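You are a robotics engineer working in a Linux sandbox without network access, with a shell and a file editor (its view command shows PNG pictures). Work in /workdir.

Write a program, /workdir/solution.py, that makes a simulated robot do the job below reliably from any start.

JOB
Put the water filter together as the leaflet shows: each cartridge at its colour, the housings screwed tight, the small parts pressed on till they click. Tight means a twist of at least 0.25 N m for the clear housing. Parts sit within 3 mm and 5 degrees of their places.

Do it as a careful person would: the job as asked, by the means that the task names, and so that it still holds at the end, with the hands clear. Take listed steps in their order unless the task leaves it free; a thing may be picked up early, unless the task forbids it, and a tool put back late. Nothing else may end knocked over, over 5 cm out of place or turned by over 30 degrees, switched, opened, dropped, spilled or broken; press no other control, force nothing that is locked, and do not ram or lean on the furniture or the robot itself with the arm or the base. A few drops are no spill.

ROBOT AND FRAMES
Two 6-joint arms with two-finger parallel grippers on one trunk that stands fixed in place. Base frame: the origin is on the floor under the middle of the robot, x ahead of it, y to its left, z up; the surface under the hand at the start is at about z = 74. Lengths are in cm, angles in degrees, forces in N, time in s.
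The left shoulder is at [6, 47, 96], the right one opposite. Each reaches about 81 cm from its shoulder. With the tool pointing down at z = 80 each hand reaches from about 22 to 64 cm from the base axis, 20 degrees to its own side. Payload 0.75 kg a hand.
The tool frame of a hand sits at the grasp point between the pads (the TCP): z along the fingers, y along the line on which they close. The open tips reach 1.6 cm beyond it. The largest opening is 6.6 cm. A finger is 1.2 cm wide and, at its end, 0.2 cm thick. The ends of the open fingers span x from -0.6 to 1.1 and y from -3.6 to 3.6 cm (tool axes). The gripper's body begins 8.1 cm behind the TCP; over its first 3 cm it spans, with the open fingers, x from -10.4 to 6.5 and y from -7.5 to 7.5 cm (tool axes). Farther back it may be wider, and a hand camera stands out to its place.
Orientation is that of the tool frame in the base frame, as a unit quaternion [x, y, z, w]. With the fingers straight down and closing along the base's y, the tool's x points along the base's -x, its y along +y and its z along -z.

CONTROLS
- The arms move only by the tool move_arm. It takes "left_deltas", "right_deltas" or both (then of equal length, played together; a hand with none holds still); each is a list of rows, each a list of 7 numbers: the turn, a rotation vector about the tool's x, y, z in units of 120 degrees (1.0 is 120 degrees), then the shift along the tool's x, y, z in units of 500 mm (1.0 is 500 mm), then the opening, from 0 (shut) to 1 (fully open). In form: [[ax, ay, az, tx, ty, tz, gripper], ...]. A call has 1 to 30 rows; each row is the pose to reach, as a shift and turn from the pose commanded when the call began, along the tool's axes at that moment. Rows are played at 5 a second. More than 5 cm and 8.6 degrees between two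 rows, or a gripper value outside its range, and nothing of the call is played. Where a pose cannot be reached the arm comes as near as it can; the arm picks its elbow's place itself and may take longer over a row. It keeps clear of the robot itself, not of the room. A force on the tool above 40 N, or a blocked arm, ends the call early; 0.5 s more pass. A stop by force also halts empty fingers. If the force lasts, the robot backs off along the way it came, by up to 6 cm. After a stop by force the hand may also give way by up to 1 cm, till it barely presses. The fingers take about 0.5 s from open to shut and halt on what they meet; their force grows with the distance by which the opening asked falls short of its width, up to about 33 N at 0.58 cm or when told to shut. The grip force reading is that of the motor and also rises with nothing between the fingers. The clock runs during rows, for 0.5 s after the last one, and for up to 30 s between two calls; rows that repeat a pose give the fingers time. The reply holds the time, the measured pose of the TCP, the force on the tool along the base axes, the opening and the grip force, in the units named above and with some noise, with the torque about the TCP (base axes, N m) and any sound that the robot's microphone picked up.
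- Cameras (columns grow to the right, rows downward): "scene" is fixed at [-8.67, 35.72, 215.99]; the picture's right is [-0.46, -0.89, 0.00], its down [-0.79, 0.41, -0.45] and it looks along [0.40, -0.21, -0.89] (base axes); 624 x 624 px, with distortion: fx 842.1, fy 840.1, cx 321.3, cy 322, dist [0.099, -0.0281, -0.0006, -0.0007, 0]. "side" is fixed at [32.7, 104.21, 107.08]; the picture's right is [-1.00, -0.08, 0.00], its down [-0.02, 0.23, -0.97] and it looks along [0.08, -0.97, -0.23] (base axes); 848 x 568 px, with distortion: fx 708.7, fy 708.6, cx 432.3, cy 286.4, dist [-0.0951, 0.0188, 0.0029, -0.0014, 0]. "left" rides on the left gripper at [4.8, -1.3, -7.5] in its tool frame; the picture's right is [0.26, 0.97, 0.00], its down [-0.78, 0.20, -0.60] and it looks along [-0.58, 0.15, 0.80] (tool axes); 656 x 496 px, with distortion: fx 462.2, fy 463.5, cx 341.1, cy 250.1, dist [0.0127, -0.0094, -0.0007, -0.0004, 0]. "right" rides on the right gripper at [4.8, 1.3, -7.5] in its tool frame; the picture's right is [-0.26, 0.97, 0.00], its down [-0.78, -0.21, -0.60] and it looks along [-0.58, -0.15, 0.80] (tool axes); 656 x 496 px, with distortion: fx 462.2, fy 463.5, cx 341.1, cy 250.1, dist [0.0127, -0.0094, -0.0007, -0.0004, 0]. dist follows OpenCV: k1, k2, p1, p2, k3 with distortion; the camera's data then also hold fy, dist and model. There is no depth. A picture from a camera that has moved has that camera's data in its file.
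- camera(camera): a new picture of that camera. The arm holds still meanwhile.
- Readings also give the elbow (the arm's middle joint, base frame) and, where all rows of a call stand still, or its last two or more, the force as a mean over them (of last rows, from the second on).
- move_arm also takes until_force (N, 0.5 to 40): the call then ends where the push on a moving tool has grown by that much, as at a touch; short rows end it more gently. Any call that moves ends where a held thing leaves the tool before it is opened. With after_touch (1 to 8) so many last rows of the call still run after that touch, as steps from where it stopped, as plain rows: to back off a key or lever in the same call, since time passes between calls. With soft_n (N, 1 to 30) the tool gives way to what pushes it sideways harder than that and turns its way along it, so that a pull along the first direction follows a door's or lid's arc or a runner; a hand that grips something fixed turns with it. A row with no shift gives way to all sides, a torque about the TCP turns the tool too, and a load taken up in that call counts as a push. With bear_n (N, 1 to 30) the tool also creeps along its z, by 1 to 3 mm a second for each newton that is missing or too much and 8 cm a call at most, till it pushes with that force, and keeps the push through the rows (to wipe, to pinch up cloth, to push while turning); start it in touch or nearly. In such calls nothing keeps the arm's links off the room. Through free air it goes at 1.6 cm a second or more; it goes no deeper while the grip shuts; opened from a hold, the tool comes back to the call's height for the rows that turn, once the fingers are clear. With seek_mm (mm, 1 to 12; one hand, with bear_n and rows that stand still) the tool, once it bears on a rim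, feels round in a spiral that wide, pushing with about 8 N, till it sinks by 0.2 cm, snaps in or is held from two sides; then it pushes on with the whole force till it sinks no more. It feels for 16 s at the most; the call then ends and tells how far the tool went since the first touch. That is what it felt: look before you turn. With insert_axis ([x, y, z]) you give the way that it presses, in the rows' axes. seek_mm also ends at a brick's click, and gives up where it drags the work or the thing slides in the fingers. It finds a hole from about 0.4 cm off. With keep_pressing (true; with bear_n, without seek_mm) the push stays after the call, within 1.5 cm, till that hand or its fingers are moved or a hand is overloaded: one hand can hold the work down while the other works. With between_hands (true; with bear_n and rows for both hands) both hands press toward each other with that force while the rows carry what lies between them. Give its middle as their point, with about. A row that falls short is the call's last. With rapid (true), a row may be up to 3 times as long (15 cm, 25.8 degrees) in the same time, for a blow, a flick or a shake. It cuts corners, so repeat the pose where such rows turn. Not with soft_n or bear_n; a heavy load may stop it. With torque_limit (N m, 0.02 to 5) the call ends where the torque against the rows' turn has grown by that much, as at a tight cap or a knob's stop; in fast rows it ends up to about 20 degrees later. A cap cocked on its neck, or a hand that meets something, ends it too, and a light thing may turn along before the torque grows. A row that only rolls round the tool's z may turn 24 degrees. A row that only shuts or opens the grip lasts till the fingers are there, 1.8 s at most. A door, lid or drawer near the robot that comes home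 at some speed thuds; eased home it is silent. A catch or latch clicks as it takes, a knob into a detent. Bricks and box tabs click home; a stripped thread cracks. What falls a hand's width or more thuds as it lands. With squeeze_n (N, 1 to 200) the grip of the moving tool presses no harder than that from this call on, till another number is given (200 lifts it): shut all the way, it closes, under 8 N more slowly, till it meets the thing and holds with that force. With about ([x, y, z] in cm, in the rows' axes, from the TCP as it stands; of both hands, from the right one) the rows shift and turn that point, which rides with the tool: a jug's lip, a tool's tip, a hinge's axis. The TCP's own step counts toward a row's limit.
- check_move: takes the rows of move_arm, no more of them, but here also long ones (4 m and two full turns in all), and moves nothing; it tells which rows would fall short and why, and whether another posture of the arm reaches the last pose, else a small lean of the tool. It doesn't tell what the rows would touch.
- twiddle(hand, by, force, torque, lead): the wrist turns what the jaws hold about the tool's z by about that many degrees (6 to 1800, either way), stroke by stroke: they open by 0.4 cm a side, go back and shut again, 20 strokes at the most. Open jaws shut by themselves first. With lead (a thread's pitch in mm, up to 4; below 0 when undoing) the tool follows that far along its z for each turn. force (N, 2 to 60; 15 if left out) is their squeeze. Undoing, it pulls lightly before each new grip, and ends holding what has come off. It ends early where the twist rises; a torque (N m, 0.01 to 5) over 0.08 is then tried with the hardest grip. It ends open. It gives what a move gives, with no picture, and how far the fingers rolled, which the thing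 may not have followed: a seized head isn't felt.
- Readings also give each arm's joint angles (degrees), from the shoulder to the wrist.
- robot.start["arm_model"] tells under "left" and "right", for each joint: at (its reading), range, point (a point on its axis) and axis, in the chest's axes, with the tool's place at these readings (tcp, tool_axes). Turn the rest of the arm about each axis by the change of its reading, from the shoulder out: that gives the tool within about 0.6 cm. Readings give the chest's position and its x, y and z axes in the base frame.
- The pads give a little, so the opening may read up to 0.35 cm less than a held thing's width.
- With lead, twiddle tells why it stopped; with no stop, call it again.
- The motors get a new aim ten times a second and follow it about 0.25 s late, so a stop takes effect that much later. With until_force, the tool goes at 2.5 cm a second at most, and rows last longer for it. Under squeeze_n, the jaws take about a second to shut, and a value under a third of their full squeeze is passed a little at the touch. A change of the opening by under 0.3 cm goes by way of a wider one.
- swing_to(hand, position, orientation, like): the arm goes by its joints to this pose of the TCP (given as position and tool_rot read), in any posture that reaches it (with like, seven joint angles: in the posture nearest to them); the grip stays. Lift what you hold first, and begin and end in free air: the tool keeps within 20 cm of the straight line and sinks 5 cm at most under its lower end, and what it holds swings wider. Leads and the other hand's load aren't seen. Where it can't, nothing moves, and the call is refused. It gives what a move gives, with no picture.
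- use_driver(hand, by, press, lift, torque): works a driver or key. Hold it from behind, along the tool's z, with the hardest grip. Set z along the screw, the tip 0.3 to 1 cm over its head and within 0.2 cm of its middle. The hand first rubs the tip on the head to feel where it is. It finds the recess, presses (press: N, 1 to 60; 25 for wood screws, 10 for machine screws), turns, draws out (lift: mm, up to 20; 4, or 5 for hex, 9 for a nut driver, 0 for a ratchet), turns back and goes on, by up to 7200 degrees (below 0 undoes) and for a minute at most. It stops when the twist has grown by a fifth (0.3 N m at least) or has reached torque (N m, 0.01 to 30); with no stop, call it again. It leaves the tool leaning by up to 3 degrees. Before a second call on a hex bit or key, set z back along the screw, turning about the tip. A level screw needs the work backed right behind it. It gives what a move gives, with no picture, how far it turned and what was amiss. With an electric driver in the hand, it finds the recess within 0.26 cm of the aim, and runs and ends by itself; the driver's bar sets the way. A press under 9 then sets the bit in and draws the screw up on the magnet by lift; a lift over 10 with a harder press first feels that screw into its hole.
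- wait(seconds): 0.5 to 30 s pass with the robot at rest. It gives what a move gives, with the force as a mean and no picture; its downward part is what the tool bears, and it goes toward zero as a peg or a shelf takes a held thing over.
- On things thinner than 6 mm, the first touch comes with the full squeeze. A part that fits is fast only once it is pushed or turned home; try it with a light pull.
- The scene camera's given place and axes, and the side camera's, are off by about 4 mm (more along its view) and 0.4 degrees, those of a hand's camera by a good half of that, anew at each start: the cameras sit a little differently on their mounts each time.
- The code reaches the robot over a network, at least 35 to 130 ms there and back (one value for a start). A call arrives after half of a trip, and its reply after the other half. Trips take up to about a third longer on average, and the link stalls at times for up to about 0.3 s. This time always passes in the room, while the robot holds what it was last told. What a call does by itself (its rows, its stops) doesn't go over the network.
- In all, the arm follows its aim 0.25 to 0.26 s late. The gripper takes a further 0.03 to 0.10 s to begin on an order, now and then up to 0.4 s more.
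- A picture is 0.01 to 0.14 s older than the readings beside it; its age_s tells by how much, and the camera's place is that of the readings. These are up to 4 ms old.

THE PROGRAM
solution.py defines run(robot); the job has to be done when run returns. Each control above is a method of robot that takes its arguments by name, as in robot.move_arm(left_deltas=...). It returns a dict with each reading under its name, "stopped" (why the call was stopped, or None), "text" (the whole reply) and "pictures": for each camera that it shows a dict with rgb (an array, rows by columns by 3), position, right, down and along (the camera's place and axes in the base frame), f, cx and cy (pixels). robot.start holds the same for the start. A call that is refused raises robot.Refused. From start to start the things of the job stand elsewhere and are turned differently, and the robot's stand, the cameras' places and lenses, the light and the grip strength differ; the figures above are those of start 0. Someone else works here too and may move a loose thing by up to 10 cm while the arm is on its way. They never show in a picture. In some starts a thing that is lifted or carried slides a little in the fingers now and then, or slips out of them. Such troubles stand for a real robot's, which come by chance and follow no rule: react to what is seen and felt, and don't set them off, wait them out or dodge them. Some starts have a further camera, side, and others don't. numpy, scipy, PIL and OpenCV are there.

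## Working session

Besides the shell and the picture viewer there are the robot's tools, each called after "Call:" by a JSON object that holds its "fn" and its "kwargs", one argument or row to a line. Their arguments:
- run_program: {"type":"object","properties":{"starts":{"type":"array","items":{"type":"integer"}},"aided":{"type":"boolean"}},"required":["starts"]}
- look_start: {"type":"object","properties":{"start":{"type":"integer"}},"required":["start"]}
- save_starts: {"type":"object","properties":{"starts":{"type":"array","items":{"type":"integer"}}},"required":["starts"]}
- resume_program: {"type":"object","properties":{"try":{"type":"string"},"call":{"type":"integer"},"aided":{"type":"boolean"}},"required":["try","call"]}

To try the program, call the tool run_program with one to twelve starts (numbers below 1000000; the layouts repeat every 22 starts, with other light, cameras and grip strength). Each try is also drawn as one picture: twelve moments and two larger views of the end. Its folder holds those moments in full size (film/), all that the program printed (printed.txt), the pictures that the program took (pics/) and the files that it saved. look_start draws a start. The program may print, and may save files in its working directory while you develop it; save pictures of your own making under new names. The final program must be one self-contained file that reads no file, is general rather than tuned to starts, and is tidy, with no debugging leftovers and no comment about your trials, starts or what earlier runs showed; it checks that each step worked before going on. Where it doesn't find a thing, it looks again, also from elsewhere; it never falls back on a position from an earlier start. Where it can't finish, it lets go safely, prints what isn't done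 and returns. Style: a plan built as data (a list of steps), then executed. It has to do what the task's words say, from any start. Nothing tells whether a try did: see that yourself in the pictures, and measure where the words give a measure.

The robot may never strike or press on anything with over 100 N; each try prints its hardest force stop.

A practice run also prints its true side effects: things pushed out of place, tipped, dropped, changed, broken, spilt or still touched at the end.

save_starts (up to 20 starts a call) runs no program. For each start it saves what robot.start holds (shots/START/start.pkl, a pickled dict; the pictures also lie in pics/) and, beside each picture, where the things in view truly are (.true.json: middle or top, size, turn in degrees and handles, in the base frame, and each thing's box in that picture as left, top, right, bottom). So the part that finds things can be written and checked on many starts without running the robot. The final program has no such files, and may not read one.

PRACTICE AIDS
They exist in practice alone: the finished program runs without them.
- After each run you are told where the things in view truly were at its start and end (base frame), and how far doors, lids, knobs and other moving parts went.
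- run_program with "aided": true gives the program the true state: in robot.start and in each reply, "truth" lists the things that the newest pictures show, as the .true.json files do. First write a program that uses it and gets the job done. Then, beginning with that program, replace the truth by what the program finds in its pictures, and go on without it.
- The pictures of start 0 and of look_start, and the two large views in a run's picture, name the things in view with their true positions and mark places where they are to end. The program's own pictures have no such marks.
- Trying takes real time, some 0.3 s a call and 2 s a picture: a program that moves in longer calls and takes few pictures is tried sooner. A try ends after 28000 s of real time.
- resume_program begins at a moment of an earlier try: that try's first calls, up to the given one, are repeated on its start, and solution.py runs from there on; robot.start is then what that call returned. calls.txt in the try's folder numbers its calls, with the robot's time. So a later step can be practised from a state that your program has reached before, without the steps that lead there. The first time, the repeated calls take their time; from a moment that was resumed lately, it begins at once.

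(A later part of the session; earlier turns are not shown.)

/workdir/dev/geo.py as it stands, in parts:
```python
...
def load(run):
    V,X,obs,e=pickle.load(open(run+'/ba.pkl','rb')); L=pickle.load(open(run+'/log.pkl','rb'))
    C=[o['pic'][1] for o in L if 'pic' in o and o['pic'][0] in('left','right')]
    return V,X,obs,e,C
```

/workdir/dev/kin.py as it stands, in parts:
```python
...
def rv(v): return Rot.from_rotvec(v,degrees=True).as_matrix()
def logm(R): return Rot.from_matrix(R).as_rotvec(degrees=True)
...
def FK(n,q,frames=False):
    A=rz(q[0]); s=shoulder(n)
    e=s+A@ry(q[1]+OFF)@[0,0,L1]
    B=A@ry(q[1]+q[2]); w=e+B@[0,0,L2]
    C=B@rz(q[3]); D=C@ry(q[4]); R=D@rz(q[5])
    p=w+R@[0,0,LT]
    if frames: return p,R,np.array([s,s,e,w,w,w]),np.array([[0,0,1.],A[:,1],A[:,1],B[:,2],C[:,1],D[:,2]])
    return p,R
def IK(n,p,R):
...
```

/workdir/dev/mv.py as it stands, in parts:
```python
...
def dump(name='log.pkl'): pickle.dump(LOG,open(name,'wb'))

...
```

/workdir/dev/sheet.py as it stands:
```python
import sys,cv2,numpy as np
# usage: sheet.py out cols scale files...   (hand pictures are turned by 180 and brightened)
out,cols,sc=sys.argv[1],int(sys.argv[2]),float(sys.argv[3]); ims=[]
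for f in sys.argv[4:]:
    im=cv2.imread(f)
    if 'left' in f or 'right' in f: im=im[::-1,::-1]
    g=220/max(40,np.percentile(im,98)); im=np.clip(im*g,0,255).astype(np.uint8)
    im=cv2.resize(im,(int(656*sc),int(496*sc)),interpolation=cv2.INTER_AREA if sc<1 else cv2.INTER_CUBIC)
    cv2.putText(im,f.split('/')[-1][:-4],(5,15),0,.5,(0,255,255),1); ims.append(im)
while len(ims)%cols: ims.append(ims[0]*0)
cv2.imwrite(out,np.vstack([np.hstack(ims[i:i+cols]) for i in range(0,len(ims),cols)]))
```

View /workdir/pics/s.png

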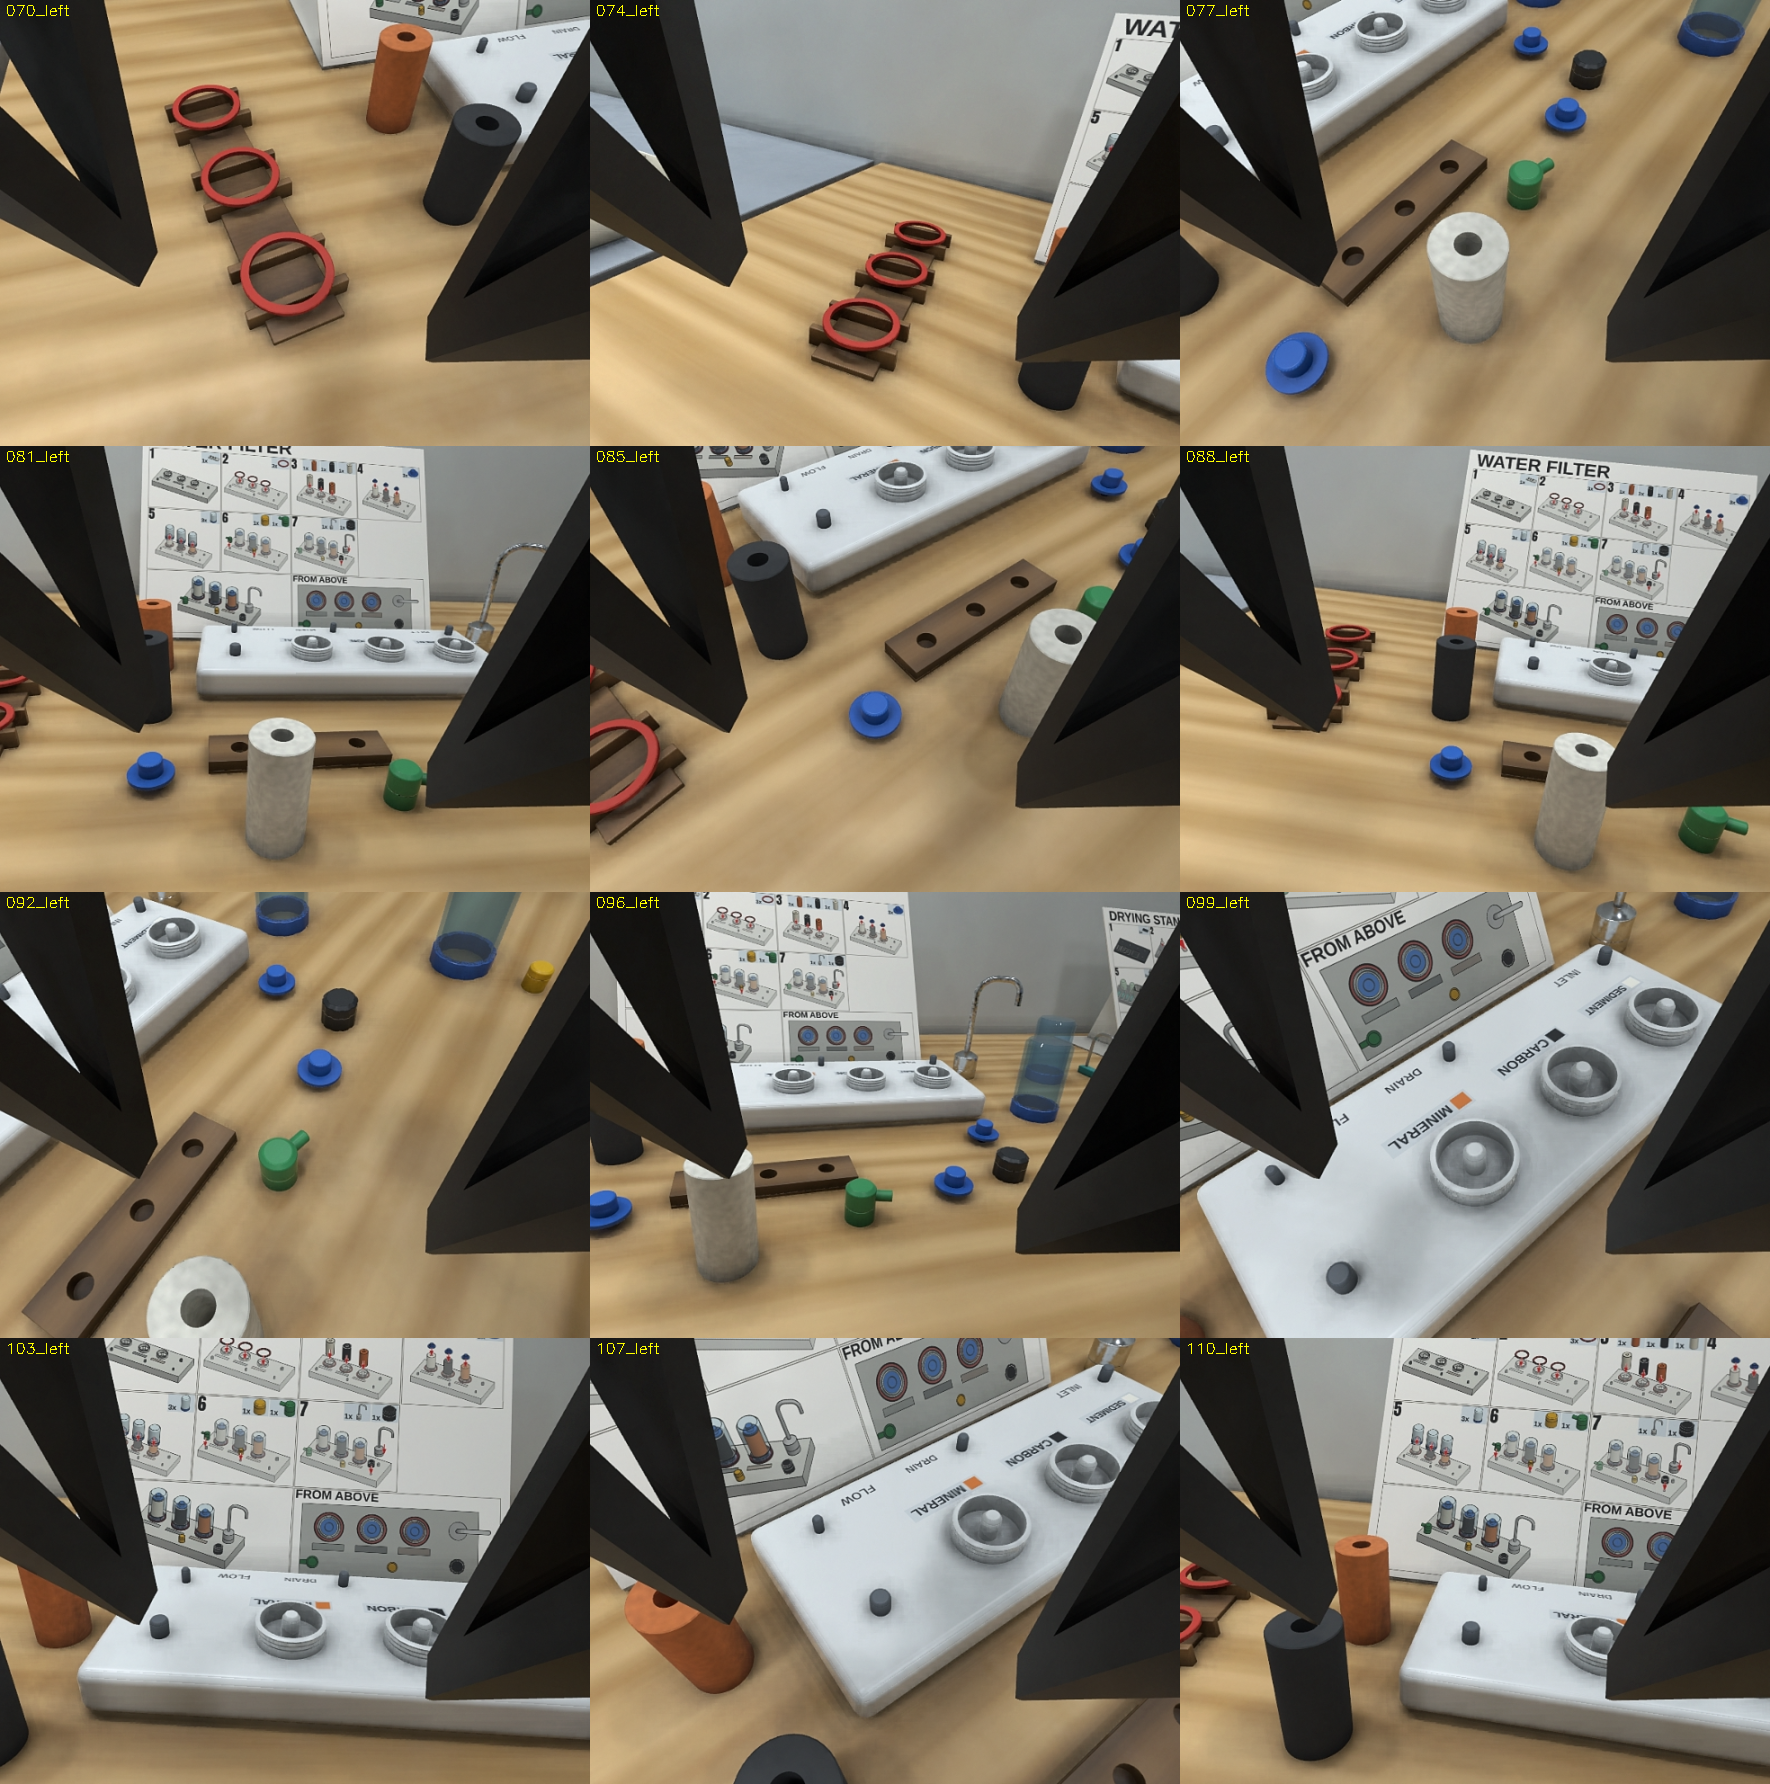

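```bash
cd /workdir/runs/008_start3; python3 /workdir/dev/sheet.py /workdir/pics/s.png 3 .9 pics/{176,186,189,193,196,199,203,116,118}_right.png
```

```text
(no output)
```

View /workdir/pics/s.png

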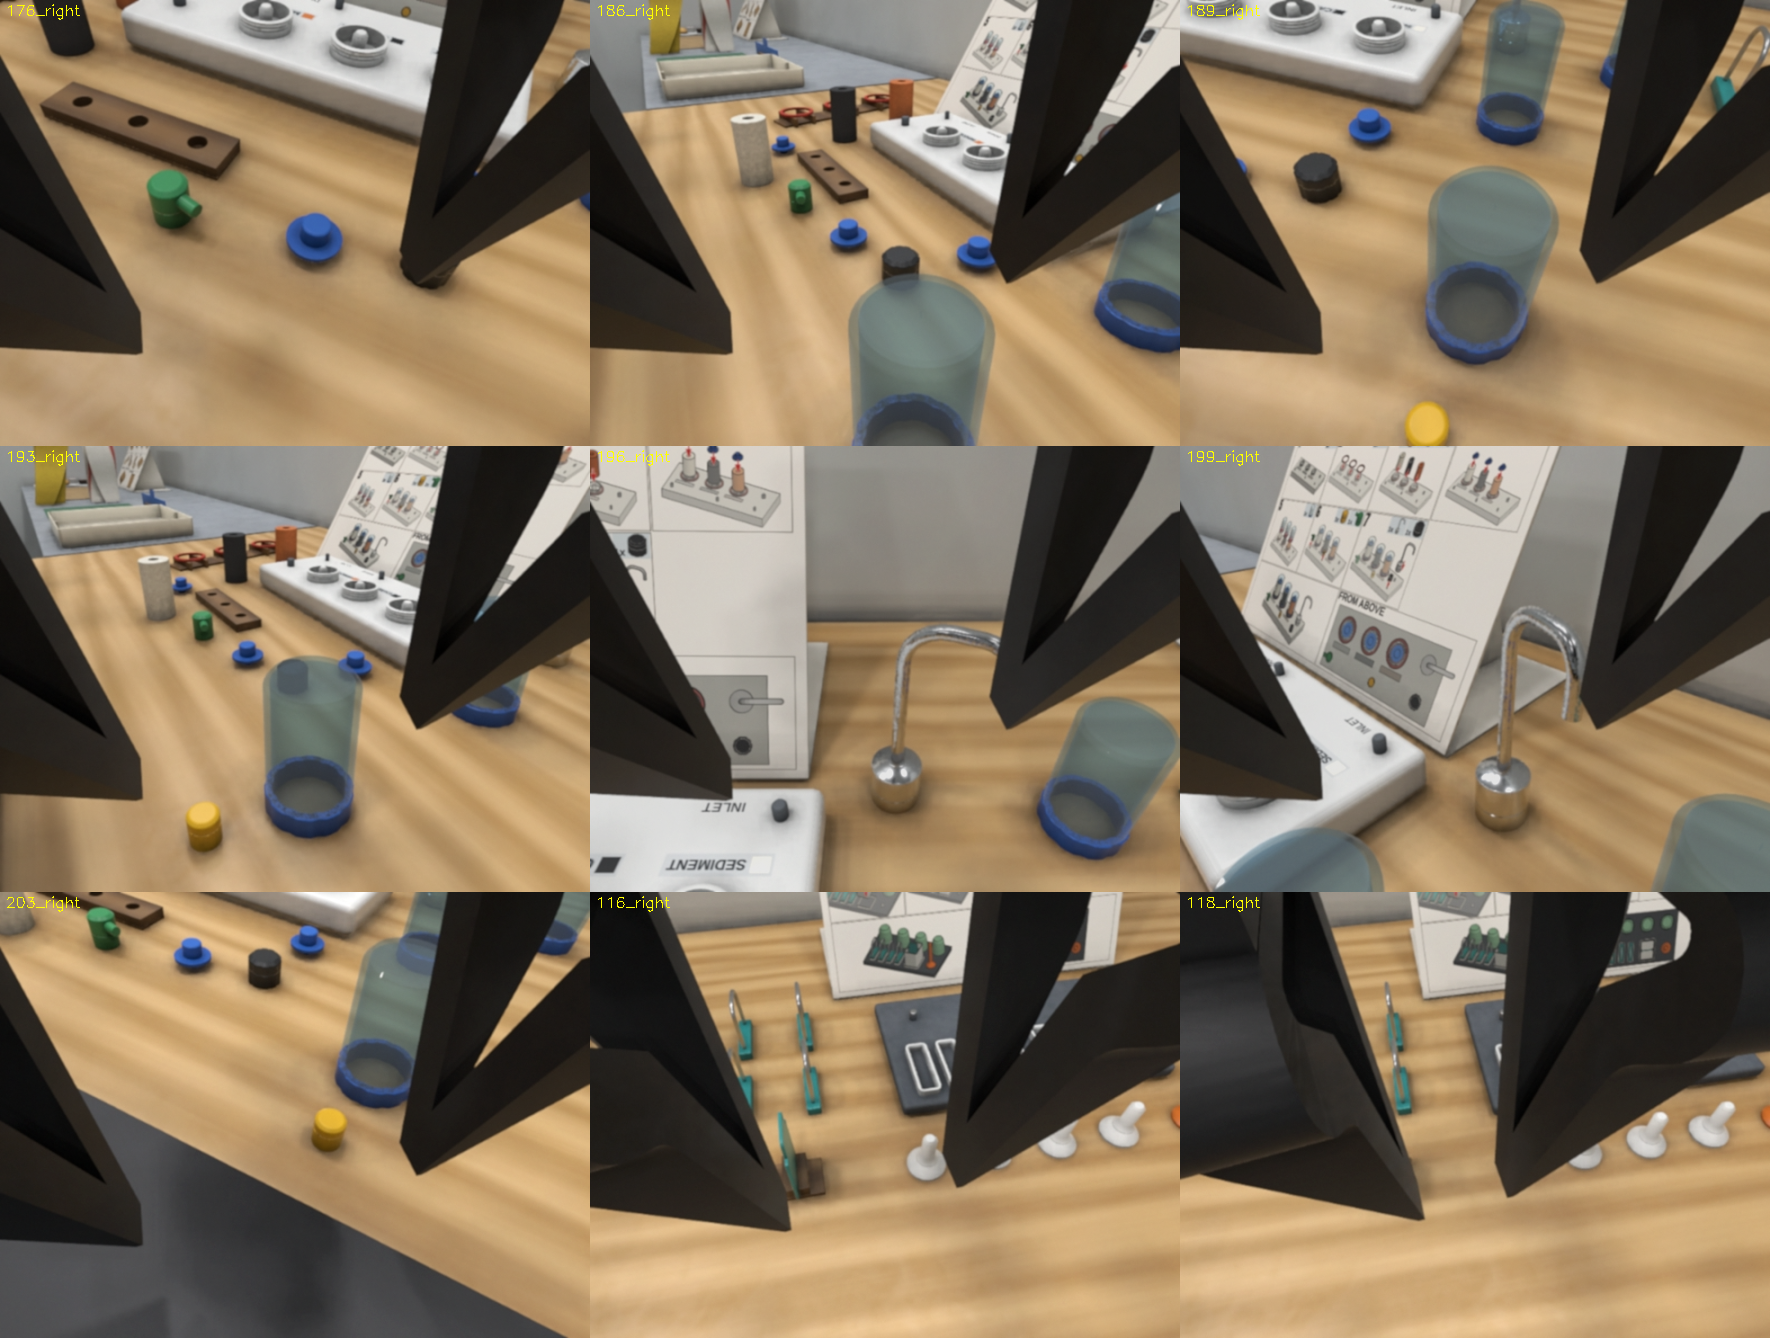

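```bash
cd /workdir; python3 - <<'E'
import sys; sys.path.insert(0,'/workdir/dev')
from kin import *
import pickle
np.set_printoptions(precision=2,suppress=True,linewidth=200)
def grav(n,q):
    p,R,P,A=FK(n,q,True); e,w=P[2],P[3]
    ms=[(1,(P[0]+e)/2,.8),(2,(e+w)/2,.8),(5,w+R@[-1,0,8],.9)]
    return np.array([sum(m*np.cross((c-P[j])/100,[0,0,-9.8])@A[j] for k,c,m in ms if k>=j) for j in range(6)])
L=pickle.load(open('/workdir/runs/007_start3/log.pkl','rb'))
for n in('left','right'):
    S=[o for o in L if o.get('arm')==n and 'pic' not in o]
    rows=[]
    for a,o in zip(S[:-1],S[1:]):
        if o['tag'] not in('pose','s0'): continue
        q=IK(n,np.array(o[n+'_position']),Rot.from_quat(o[n+'_tool_rot']).as_matrix()); qc=IK(n,o['cp'],o['cR'])
        qp=IK(n,o['cp']+.1*(a['cp']-o['cp']),o['cR']@rv(.1*logm(o['cR'].T@a['cR'])))
        rows.append((qc-q,qc-qp,grav(n,q)))
    e,d,g=map(np.array,zip(*rows))
    for j in range(6):
        m=abs(d[:,j])>.4; s=np.sign(d[m,j]); A=np.c_[np.ones(m.sum()),s,s*abs(g[m,j]),g[m,j]]
        if j in(0,5): A=A[:,:2]
        x=np.linalg.lstsq(A,e[m,j],rcond=None)[0]; print(n,j,x,'res',(A@x-e[m,j]).std().round(2),'g',g[:,j].min().round(1),g[:,j].max().round(1))
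    if n=='left':
        o=np.argsort(d[:,1]); print(np.c_[d[o,1],e[o,1],g[o,1]].T); o=np.argsort(d[:,2]); print(np.c_[d[o,2],e[o,2],g[o,2]].T)
E
```

```text
left 0 [0.07 0.07] res 0.25 g 0.0 0.0
left 1 [ 0.36 -0.07  0.11 -0.21] res 0.26 g 2.7 8.9
left 2 [-0.75 -0.46  0.19  0.4 ] res 0.44 g 3.7 4.1
left 3 [-0.07  0.17 -0.35 -0.94] res 0.32 g -0.4 0.2
left 4 [-1.24  0.32 -0.62  0.15] res 0.29 g 0.0 0.4
left 5 [-0.11  0.46] res 0.46 g -0.0 0.0
[[-4.03 -3.41 -2.45 -2.44 -1.5  -1.23 -1.03 -0.77 -0.16 -0.01  0.08  0.88  1.14  1.43  1.79  2.16  3.17  3.34  3.52  3.81  3.91  4.77  5.22  5.55  6.88  7.39  8.42]
 [-0.76 -0.82 -1.48 -1.09 -0.45 -2.06 -1.11 -0.75 -1.31 -1.93 -1.11 -0.25 -0.37  0.02 -0.05 -0.39 -0.49 -0.66 -0.19 -0.59 -0.52 -0.27 -0.52 -0.27 -0.34 -0.34 -1.15]
 [ 2.72  3.95  5.57  4.45  4.81  6.57  5.33  3.66  6.19  7.33  5.94  6.76  4.43  5.05  7.02  6.9   6.98  8.9   5.33  7.85  8.13  8.37  7.63  8.69  8.6   8.5   8.58]]
[[-14.68 -13.39 -11.52  -9.03  -8.16  -7.43  -7.05  -6.58  -5.28  -4.27  -3.78  -3.08  -2.82  -2.16  -1.65  -1.34  -0.23  -0.17   1.04   1.22   1.66   1.74   2.31   3.07   3.14   3.6    4.69]
 [  1.92  -0.18   0.23   0.36   0.08   0.86   1.     0.87   0.85   0.43   0.56  -0.17   0.77   0.35   0.19   0.26   0.39   1.17   1.27   1.11   1.79   0.9    0.59   1.     1.09   1.28   0.9 ]
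 [  3.78   3.85   3.82   3.83   3.88   3.99   3.87   4.01   3.82   3.87   3.9    3.86   3.99   3.75   4.01   3.72   3.88   3.92   3.89   3.83   3.89   3.95   3.82   3.82   4.1    3.85   3.7 ]]
right 0 [0.02 0.07] res 0.27 g 0.0 0.0
right 1 [ 3.34  2.69 -0.3  -0.6 ] res 0.98 g 2.7 9.1
right 2 [ 45.79 -45.72  11.5  -11.24] res 1.13 g 3.6 4.1
right 3 [-0.21  0.39 -0.71 -1.15] res 0.38 g -0.3 0.2
right 4 [-2.43 -1.52  6.64  4.83] res 1.1 g 0.1 0.4
right 5 [0.32 0.46] res 0.48 g -0.0 0.0
```

```bash
cd /workdir; mkdir -p src; cat > src/a_kin.py <<'E'
import itertools

import cv2
import numpy as np
from scipy.spatial.transform import Rotation

# ---------------------------------------------------------------- kinematics
# Lengths are in cm, angles in degrees, forces in N. A pose is (position, rotation matrix).

TABLE = 74.0
UP = np.array([0.0, 0.0, 1.0])
HANDS = ("left", "right")
UPPER_ARM, ARM_CRANK, FOREARM, TOOL_LENGTH = 30.594, 11.31, 30.0, 20.0
JOINT_LOW = np.array([-150.0, -60.0, 16.0, -100.0, 6.0, -168.0])
JOINT_HIGH = np.array([150.0, 68.0, 160.0, 100.0, 122.0, 168.0])
JOINT_STIFFNESS = np.array([43.0, 265.0, 227.0, 10.0, 37.0, 10.4])  # N m per rad
FULL_OPENING = 6.6


def rot_z(a):
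    c, s = np.cos(np.radians(a)), np.sin(np.radians(a))
    return np.array([[c, -s, 0], [s, c, 0], [0, 0, 1]])


def rot_y(a):
    c, s = np.cos(np.radians(a)), np.sin(np.radians(a))
    return np.array([[c, 0, s], [0, 1, 0], [-s, 0, c]])


def rot_vec(v):
    return cv2.Rodrigues(np.radians(np.asarray(v, float)))[0]


def turn_of(R):
    return Rotation.from_matrix(R).as_rotvec(degrees=True)


def norm(v):
    return np.linalg.norm(v, axis=-1)


def wrap(a):
    return (a + 180.0) % 360.0 - 180.0


def bearing(v):
    return np.degrees(np.arctan2(v[1], v[0]))


def heading(a):
    return rot_z(a)[:, 0]


def tool_rot(azimuth, tilt=0.0):
    """Fingers down, then swung up by tilt toward the azimuth; they close level, the camera is below."""
    return rot_z(azimuth) @ rot_y(180.0 - tilt)


def shoulder(hand):
    return np.array([6.0, 47.0 if hand == "left" else -47.0, 96.0])


def chain(hand, q):
    """The tool's pose, and a point and the axis of each joint."""
    s = shoulder(hand)
    waist = rot_z(q[0])
    elbow = s + UPPER_ARM * (waist @ rot_y(q[1] + ARM_CRANK))[:, 2]
    fore = waist @ rot_y(q[1] + q[2])
    wrist = elbow + FOREARM * fore[:, 2]
    rolled = fore @ rot_z(q[3])
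    bent = rolled @ rot_y(q[4])
    R = bent @ rot_z(q[5])
    points = np.array([s, s, elbow, wrist, wrist, wrist])
    axes = np.array([UP, waist[:, 1], waist[:, 1], fore[:, 2], rolled[:, 1], bent[:, 2]])
    return wrist + TOOL_LENGTH * R[:, 2], R, points, axes


def forward(hand, q):
    return chain(hand, q)[:2]


def jacobian(hand, q):
    """Shift (cm) and turn (rad) of the tool for one radian of each joint."""
    p, _, points, axes = chain(hand, q)
    return np.vstack([np.cross(axes, p - points).T, axes.T])


def inverse(hand, p, R):
    """Joint angles for a pose, or None where the arm is too short."""
    w = p - TOOL_LENGTH * R[:, 2] - shoulder(hand)
    out = np.hypot(w[0], w[1])
    cosine = (out ** 2 + w[2] ** 2 - UPPER_ARM ** 2 - FOREARM ** 2) / (2 * UPPER_ARM * FOREARM)
    if abs(cosine) > 1:
        return None
    bend = np.arccos(cosine)
    lean = np.arctan2(out, w[2]) - np.arctan2(FOREARM * np.sin(bend), UPPER_ARM + FOREARM * cosine)
    q0, q1, q2 = bearing(w), np.degrees(lean) - ARM_CRANK, np.degrees(bend) + ARM_CRANK
    M = (rot_z(q0) @ rot_y(q1 + q2)).T @ R
    wrist = np.degrees([np.arctan2(M[1, 2], M[0, 2]), np.arccos(np.clip(M[2, 2], -1, 1)),
                        np.arctan2(M[2, 1], -M[2, 0])])
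    return np.r_[q0, q1, q2, wrist]


class Trouble(Exception):
    """A step did not work as it should."""
E
cat > src/b_arm.py <<'E'


# ---------------------------------------------------------------- one arm

class Arm:
    """Moves one arm in true poses: the joints' zero errors and their friction are allowed for."""

    def __init__(self, robot, hand):
        self.robot, self.hand = robot, hand
        self.offset = np.zeros(6)
        self.lead = np.zeros(6)
        self.sounds = ""
        self.read(robot.start)
        self.aim = self.q.copy()
        self.grip = 1.0 if self.opening > FULL_OPENING - 0.2 else self.opening / FULL_OPENING

    def read(self, reply):
        j = reply[self.hand + "_joint angles"]
        side = -1.0 if self.hand == "left" else 1.0
        q = np.array([side * j[0], j[1], j[3], side * j[4], j[5], side * j[6]])
        J = np.radians(jacobian(self.hand, q)[:3])
        miss = np.array(reply[self.hand + "_position"]) - forward(self.hand, q)[0]
        self.q = q + J.T @ np.linalg.solve(J @ J.T + 0.1 * np.eye(3), miss)
        self.opening = reply[self.hand + "_opening"]
        self.force = np.array(reply[self.hand + "_contact_force"])
        self.torque = np.array(reply[self.hand + "_torque"])
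        self.reply = reply

    @property
    def pose(self):
        return forward(self.hand, self.q + self.offset)

    def solve(self, p, R):
        """The readings at which the tool truly has this pose, or None if they are out of range."""
        q = inverse(self.hand, np.asarray(p, float), R)
        if q is None:
            return None
        q = q - self.offset
        return q if np.all(q >= JOINT_LOW) and np.all(q <= JOINT_HIGH) else None

    def slack(self, q):
        """How far each joint's aim must lead it before friction lets it go."""
        out = norm((forward(self.hand, q)[0] - shoulder(self.hand))[:2])
        return np.array([0.25, 0.1 + 0.014 * out, 0.5, 0.12, 0.3, 0.25])

    def send(self, aims, grips=None, **options):
        """Plays one row for each set of joint aims; tells whether all of them were played."""
        grips = np.broadcast_to(self.grip if grips is None else grips, len(aims))
        p0, R0 = forward(self.hand, self.aim)
        rows = []
        for aim, grip in zip(aims, grips):
            p, R = forward(self.hand, aim)
            rows.append([float(v) for v in (*turn_of(R0.T @ R) / 120, *R0.T @ (p - p0) / 50, grip)])
        before, strain = self.q, self.aim - self.q
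        reply = self.robot.move_arm(**{self.hand + "_deltas": rows}, **options)
        self.read(reply)
        self.grip = float(grips[-1])
        self.sounds += " ".join(line for line in reply["text"].splitlines() if line.startswith("sound"))
        if reply["stopped"]:
            self.aim, self.lead = self.q.copy(), np.zeros(6)
            return False
        self.aim = np.array(aims[-1])
        self.lead = np.clip(self.lead + (self.aim - self.q - strain) / self.slack(self.q), -1, 1)
        moved = np.abs(self.q - before) > 0.2
        self.lead[moved] = np.sign(self.q - before)[moved]
        return True

    def follow(self, path, grips=None, rest=0, **options):
        """Follows a list of joint readings, a row each, with the aim kept ahead by the friction."""
        grips = list(np.broadcast_to(self.grip if grips is None else grips, len(path)))
        base = self.aim - self.q - self.lead * self.slack(self.q)
        lead, last, aims, leads = self.lead.copy(), self.q, [], []
        for q in path:
            lead = np.clip(lead + (q - last) / 0.12, -1, 1)
            aims.append(np.minimum(q + base + lead * self.slack(q), JOINT_HIGH + 1.8))
            leads.append(lead)
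            last = q
        aims, grips = aims + aims[-1:] * rest, grips + grips[-1:] * rest
        for k in range(0, len(aims), 30):
            if not self.send(aims[k:k + 30], grips[k:k + 30], **options):
                return False
        sure = np.abs(lead) == 1
        self.lead[sure & (norm(np.array(path).T - path[-1][:, None]) > 1)] = 0
        self.lead += np.where(sure & (self.lead == 0), lead, 0)
        return True

    def line(self, start, end, step=3.8, turn=6.5):
        """Joint readings along a straight line between two poses, or None if it leaves the arm's reach."""
        (p0, R0), (p1, R1) = start, end
        v = turn_of(R0.T @ R1)
        count = int(np.ceil(max(norm(p1 - p0) / step, norm(v) / turn, 1)))
        path = [self.solve(p0 + (p1 - p0) * t, R0 @ rot_vec(v * t)) for t in np.arange(1, count + 1) / count]
        return None if any(q is None for q in path) else path

    def arc(self, q0, q1, step=3.8, turn=6.5):
        """Joint readings that run evenly from one posture to another."""
        poses = [forward(self.hand, q0 + (q1 - q0) * t) for t in np.linspace(0, 1, 13)]
        cost = [max(norm(b[0] - a[0]) / step, norm(turn_of(a[1].T @ b[1])) / turn) + 1e-6
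                for a, b in itertools.pairwise(poses)]
        done = np.r_[0, np.cumsum(cost)]
        count = int(np.ceil(done[-1]))
        share = np.interp(np.arange(1, count + 1) / count * done[-1], done, np.linspace(0, 1, 13))
        return [q0 + (q1 - q0) * t for t in share]

    def error(self, p, R):
        here, turned = self.pose
        return p - here, turn_of(R @ turned.T)

    def settle(self, p, R, across=0.06, height=0.15, tries=6):
        """Corrects the pose in free air till it is within the tolerances."""
        for _ in range(tries):
            shift, turn = self.error(p, R)
            if norm(shift[:2]) < across and abs(shift[2]) < height and norm(turn) < 1.0:
                return True
            J = np.radians(jacobian(self.hand, self.q + self.offset))
            weight = np.array([1 / across, 1 / across, 1 / height, 70, 70, 70])
            want = np.r_[shift, np.radians(turn)] * weight
            step = np.zeros(6)
            for _ in range(3):
                cost = np.where(step * self.lead < 0, [2, 6, 3, 1, 1.5, 0.5], 0.7)
                A = J * weight[:, None]
                step = np.linalg.solve(A.T @ A + np.diag(cost ** 2), A.T @ want)
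            lead = np.where(np.abs(step) > 0.04, np.sign(step), self.lead)
            aim = self.aim + step + 0.8 * (lead - self.lead) * self.slack(self.q)
            self.send([np.minimum(aim, JOINT_HIGH + 1.8)] * 2)
        return False

    def load(self, force):
        """The lead of the joints' aims with which the tool pushes with this force."""
        torques = jacobian(self.hand, self.q + self.offset)[:3].T @ np.asarray(force, float) / 100
        return np.degrees(torques / JOINT_STIFFNESS)

    def set_grip(self, width, **options):
        self.send([self.aim], min(width / FULL_OPENING, 1.0), **options)
E
cat > dev/hook.py <<'E'
# development only: logs every call of the robot
import pickle,time,numpy as np
LOG=[]; _f=open('log.txt','w'); T0=time.time()
np.set_printoptions(precision=2,suppress=True,linewidth=220)
def say(*a): print(*a,file=_f,flush=True)
class Spy:
    def __init__(s,r): s._r=r; s.start=r.start; s.Refused=r.Refused; s.n=0; s.t=r.start.get('time_s',0); s.out=open('calls.pkl','wb'); s.keep('start',{},r.start)
    def keep(s,name,kw,o):
        pickle.dump((name,kw,{k:({c:{a:b for a,b in d.items() if a!='rgb'} for c,d in v.items()} if k=='pictures' else v) for k,v in o.items()}),s.out); s.out.flush()
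    def __getattr__(s,name):
        f=getattr(s._r,name)
        def g(**kw):
            o=f(**kw); s.n+=1; s.keep(name,kw,o); s.t=o.get('time_s',s.t)
            extra=[l for l in o['text'].split('\n') if not l.startswith(('left_','right_','chest','time_s','truth')) and 'joints allow' not in l]
            if extra and name!='camera': say(f'   [{s.n} t={s.t}]',' | '.join(extra)[:300])
            return o
        return g
E
cat > solution.py <<'E'
import sys; sys.path.insert(0,'/workdir/dev')
from hook import *
for f in ('a_kin','b_arm'): exec(compile(open(f'/workdir/src/{f}.py').read(),f,'exec'))
def run(robot):
    robot=Spy(robot); say(time.time()); rng=np.random.default_rng(0)
    L=Arm(robot,'left')
    def go(p,R,**k): L.follow(L.arc(L.q,L.solve(p,R)),**k)
    side='side' in robot.start['pictures']
    for k in range(8):
        az=rng.uniform(-45,10); D=rng.uniform(35,68); tl=np.clip((D-55)*3,0,40); p=shoulder('left')+heading(az)*D; p[2]=91; R=tool_rot(az,tl)
        go(p+[0,0,5],R); e=L.error(p+[0,0,5],R)
        L.follow(L.line(L.pose,(p,R),step=1.7),rest=1); say(f'D{D:.0f} arrive',e[0],'down',*L.error(p,R))
        for i in range(5):
            if L.settle(p,R,tries=1): break
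            say('    ',*L.error(p,R),'lead',L.lead,'e',L.aim-L.q)
        p2=p-[0,0,1.5]; L.follow(L.line(L.pose,(p2,R),step=.5)); say('  then',*L.error(p2,R))
    say(time.time())
    if robot.start['pictures']['scene']['position'][0]!=pickle.load(open('/workdir/shots/3/start.pkl','rb'))['pictures']['scene']['position'][0]: return
    L.offset=np.array([-.29,.36,.13,2.82,1,-.17])
    c=robot.start['pictures']['side']; say(c['position'],c['along']); 
    p=c['position']+c['along']*50; p[2]=92; p[1]=min(p[1],62)
    for yaw,g in((0,6.6),(-90,6.6),(-90,0)):
        go(p,tool_rot(yaw)); L.set_grip(g); robot.camera(camera='side'); say(L.pose)
    R=tool_rot(-35)
    go([42.5,16,88],R); L.follow(L.line(L.pose,(np.array([42.5,16,78]),R))); L.settle(np.array([42.5,16,76.1]),R); robot.camera(camera='left')
    for k in range(1,7):
        L.follow(L.line(L.pose,(np.array([42.5+k*.4,16,76.1]),R)),rest=2,until_force=12); say('bar',L.pose[0],L.force,L.aim-L.q)
    robot.camera(camera='left')
    L.follow(L.line(L.pose,(np.array([42,16,88]),R))); robot.camera(camera='scene')
E
```

```text
(no output)
```

Call:
{"fn": "run_program", "kwargs": {
  "starts": [3,25,47]
}}

```text
start 3: the program ran to its end; ended at 97 s after 79 calls; force stops 1, the hardest at 40 N; side effects: none; picture: runs/009_start3/film.png
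truly, at the start (base frame, cm): filter base middle [60.0, 10.2, 76.7], turned 88.0 degrees; red seal middle [47.9, 45.4, 75.8], turned 99.0 degrees; sediment cartridge middle [35.6, 22.1, 77.9], turned 91.0 degrees; blue end cap middle [48.1, -4.2, 75.1], turned 84.0 degrees; red seal middle [56.8, 46.8, 75.8], turned 99.0 degrees; carbon cartridge middle [51.4, 32.0, 77.9], turned 90.0 degrees; blue end cap middle [41.2, 30.6, 75.1], turned 130.0 degrees; red seal middle [65.6, 48.3, 75.8], turned 99.0 degrees; mineral cartridge middle [61.7, 32.7, 77.9], turned 73.0 degrees; blue end cap middle [39.7, 3.5, 75.1], turned 116.0 degrees; clear housing middle [34.4, -16.4, 78.8], turned 87.0 degrees; clear housing middle [53.7, -14.9, 78.8], turned 97.0 degrees; clear housing middle [65.6, -25.5, 78.8], turned -40.0 degrees; swan neck spout middle [67.2, -14.5, 81.8], turned -116.0 degrees; flow knob middle [41.2, -3.2, 75.2], turned -112.0 degrees; green inlet elbow middle [37.9, 11.8, 75.5], turned 75.0 degrees
truly, at the end (base frame, cm): filter base middle [60.0, 10.2, 76.7], turned 88.0 degrees; red seal middle [47.9, 45.4, 75.8], turned 99.0 degrees; sediment cartridge middle [35.6, 22.1, 77.9], turned 91.0 degrees; blue end cap middle [48.1, -4.2, 75.1], turned 84.0 degrees; red seal middle [56.8, 46.8, 75.8], turned 99.0 degrees; carbon cartridge middle [51.4, 32.0, 77.9], turned 90.0 degrees; blue end cap middle [41.2, 30.6, 75.1], turned 130.0 degrees; red seal middle [65.6, 48.3, 75.8], turned 99.0 degrees; mineral cartridge middle [61.7, 32.7, 77.9], turned 73.0 degrees; blue end cap middle [39.7, 3.5, 75.1], turned 116.0 degrees; clear housing middle [34.4, -16.4, 78.8], turned 87.0 degrees; clear housing middle [53.7, -14.9, 78.8], turned 97.0 degrees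; clear housing middle [65.6, -25.5, 78.8], turned -40.0 degrees; swan neck spout middle [67.2, -14.5, 81.8], turned -116.0 degrees; flow knob middle [41.2, -3.2, 75.2], turned -112.0 degrees; green inlet elbow middle [37.9, 11.8, 75.5], turned 75.0 degrees

start 25: the program crashed; ended at 28 s after 21 calls; force stops 0; side effects: none; picture: runs/009_start25/film.png
truly, at the start (base frame, cm): filter base middle [60.0, 10.2, 76.7], turned 88.0 degrees; red seal middle [47.9, 45.4, 75.8], turned 99.0 degrees; sediment cartridge middle [35.6, 22.1, 77.9], turned 91.0 degrees; blue end cap middle [48.1, -4.3, 75.1], turned 84.0 degrees; red seal middle [56.8, 46.8, 75.8], turned 99.0 degrees; carbon cartridge middle [51.4, 32.0, 77.9], turned 90.0 degrees; blue end cap middle [41.3, 30.6, 75.1], turned 130.0 degrees; red seal middle [65.7, 48.2, 75.8], turned 99.0 degrees; mineral cartridge middle [61.7, 32.7, 77.9], turned 73.0 degrees; blue end cap middle [39.7, 3.5, 75.1], turned 116.0 degrees; clear housing middle [34.4, -16.4, 78.8], turned 86.0 degrees; clear housing middle [53.7, -15.0, 78.8], turned 97.0 degrees; clear housing middle [65.6, -25.5, 78.8], turned -40.0 degrees; swan neck spout middle [67.2, -14.6, 81.8], turned -116.0 degrees; flow knob middle [41.2, -3.2, 75.2], turned -112.0 degrees; green inlet elbow middle [37.9, 11.8, 75.5], turned 75.0 degrees
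truly, at the end (base frame, cm): filter base middle [60.0, 10.2, 76.7], turned 88.0 degrees; red seal middle [47.9, 45.4, 75.8], turned 99.0 degrees; sediment cartridge middle [35.6, 22.1, 77.9], turned 91.0 degrees; blue end cap middle [48.1, -4.3, 75.1], turned 84.0 degrees; red seal middle [56.8, 46.8, 75.8], turned 99.0 degrees; carbon cartridge middle [51.4, 32.0, 77.9], turned 90.0 degrees; blue end cap middle [41.3, 30.6, 75.1], turned 130.0 degrees; red seal middle [65.7, 48.2, 75.8], turned 99.0 degrees; mineral cartridge middle [61.7, 32.7, 77.9], turned 73.0 degrees; blue end cap middle [39.7, 3.5, 75.1], turned 116.0 degrees; clear housing middle [34.4, -16.4, 78.8], turned 86.0 degrees; clear housing middle [53.7, -15.0, 78.8], turned 97.0 degrees; clear housing middle [65.6, -25.5, 78.8], turned -40.0 degrees; swan neck spout middle [67.2, -14.6, 81.8], turned -116.0 degrees; flow knob middle [41.2, -3.2, 75.2], turned -112.0 degrees; green inlet elbow middle [37.9, 11.8, 75.5], turned 75.0 degrees
Traceback (most recent call last):
  File "solution.py", line 11, in run
    go(p+[0,0,5],R); e=L.error(p+[0,0,5],R)
    ~~^^^^^^^^^^^^^
  File "solution.py", line 7, in go
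    def go(p,R,**k): L.follow(L.arc(L.q,L.solve(p,R)),**k)
                     ~~~~~~~~^^^^^^^^^^^^^^^^^^^^^^^^^^^^^
  File "b_arm", line 80, in follow
  File "b_arm", line 55, in send
  File "/workdir/dev/hook.py", line 13, in g
    o=f(**kw); s.n+=1; s.keep(name,kw,o); s.t=o.get('time_s',s.t)
Refused: row 1 steps farther than a row can; nothing moved

start 47: the program crashed; ended at 26 s after 19 calls; force stops 0; side effects: none; picture: runs/009_start47/film.png
truly, at the start (base frame, cm): filter base middle [60.0, 10.2, 76.7], turned 88.0 degrees; red seal middle [47.9, 45.4, 75.8], turned 99.0 degrees; sediment cartridge middle [35.6, 22.1, 77.9], turned 91.0 degrees; blue end cap middle [48.1, -4.2, 75.1], turned 84.0 degrees; red seal middle [56.8, 46.8, 75.8], turned 99.0 degrees; carbon cartridge middle [51.4, 32.0, 77.9], turned 90.0 degrees; blue end cap middle [41.2, 30.6, 75.1], turned 130.0 degrees; red seal middle [65.6, 48.3, 75.8], turned 99.0 degrees; mineral cartridge middle [61.7, 32.7, 77.9], turned 73.0 degrees; blue end cap middle [39.7, 3.5, 75.1], turned 116.0 degrees; clear housing middle [34.4, -16.4, 78.8], turned 87.0 degrees; clear housing middle [53.7, -14.9, 78.8], turned 97.0 degrees; clear housing middle [65.6, -25.5, 78.8], turned -40.0 degrees; swan neck spout middle [67.2, -14.5, 81.8], turned -116.0 degrees; flow knob middle [41.2, -3.2, 75.2], turned -112.0 degrees; green inlet elbow middle [37.9, 11.8, 75.5], turned 75.0 degrees
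truly, at the end (base frame, cm): filter base middle [60.0, 10.2, 76.7], turned 88.0 degrees; red seal middle [47.9, 45.4, 75.8], turned 99.0 degrees; sediment cartridge middle [35.6, 22.1, 77.9], turned 91.0 degrees; blue end cap middle [48.1, -4.2, 75.1], turned 84.0 degrees; red seal middle [56.8, 46.8, 75.8], turned 99.0 degrees; carbon cartridge middle [51.4, 32.0, 77.9], turned 90.0 degrees; blue end cap middle [41.2, 30.6, 75.1], turned 130.0 degrees; red seal middle [65.6, 48.3, 75.8], turned 99.0 degrees; mineral cartridge middle [61.7, 32.7, 77.9], turned 73.0 degrees; blue end cap middle [39.7, 3.5, 75.1], turned 116.0 degrees; clear housing middle [34.4, -16.4, 78.8], turned 87.0 degrees; clear housing middle [53.7, -14.9, 78.8], turned 97.0 degrees; clear housing middle [65.6, -25.5, 78.8], turned -40.0 degrees; swan neck spout middle [67.2, -14.5, 81.8], turned -116.0 degrees; flow knob middle [41.2, -3.2, 75.2], turned -112.0 degrees; green inlet elbow middle [37.9, 11.8, 75.5], turned 75.0 degrees
Traceback (most recent call last):
  File "solution.py", line 11, in run
    go(p+[0,0,5],R); e=L.error(p+[0,0,5],R)
    ~~^^^^^^^^^^^^^
  File "solution.py", line 7, in go
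    def go(p,R,**k): L.follow(L.arc(L.q,L.solve(p,R)),**k)
                     ~~~~~~~~^^^^^^^^^^^^^^^^^^^^^^^^^^^^^
  File "b_arm", line 80, in follow
  File "b_arm", line 55, in send
  File "/workdir/dev/hook.py", line 13, in g
    o=f(**kw); s.n+=1; s.keep(name,kw,o); s.t=o.get('time_s',s.t)
Refused: row 1 steps farther than a row can; nothing moved
```

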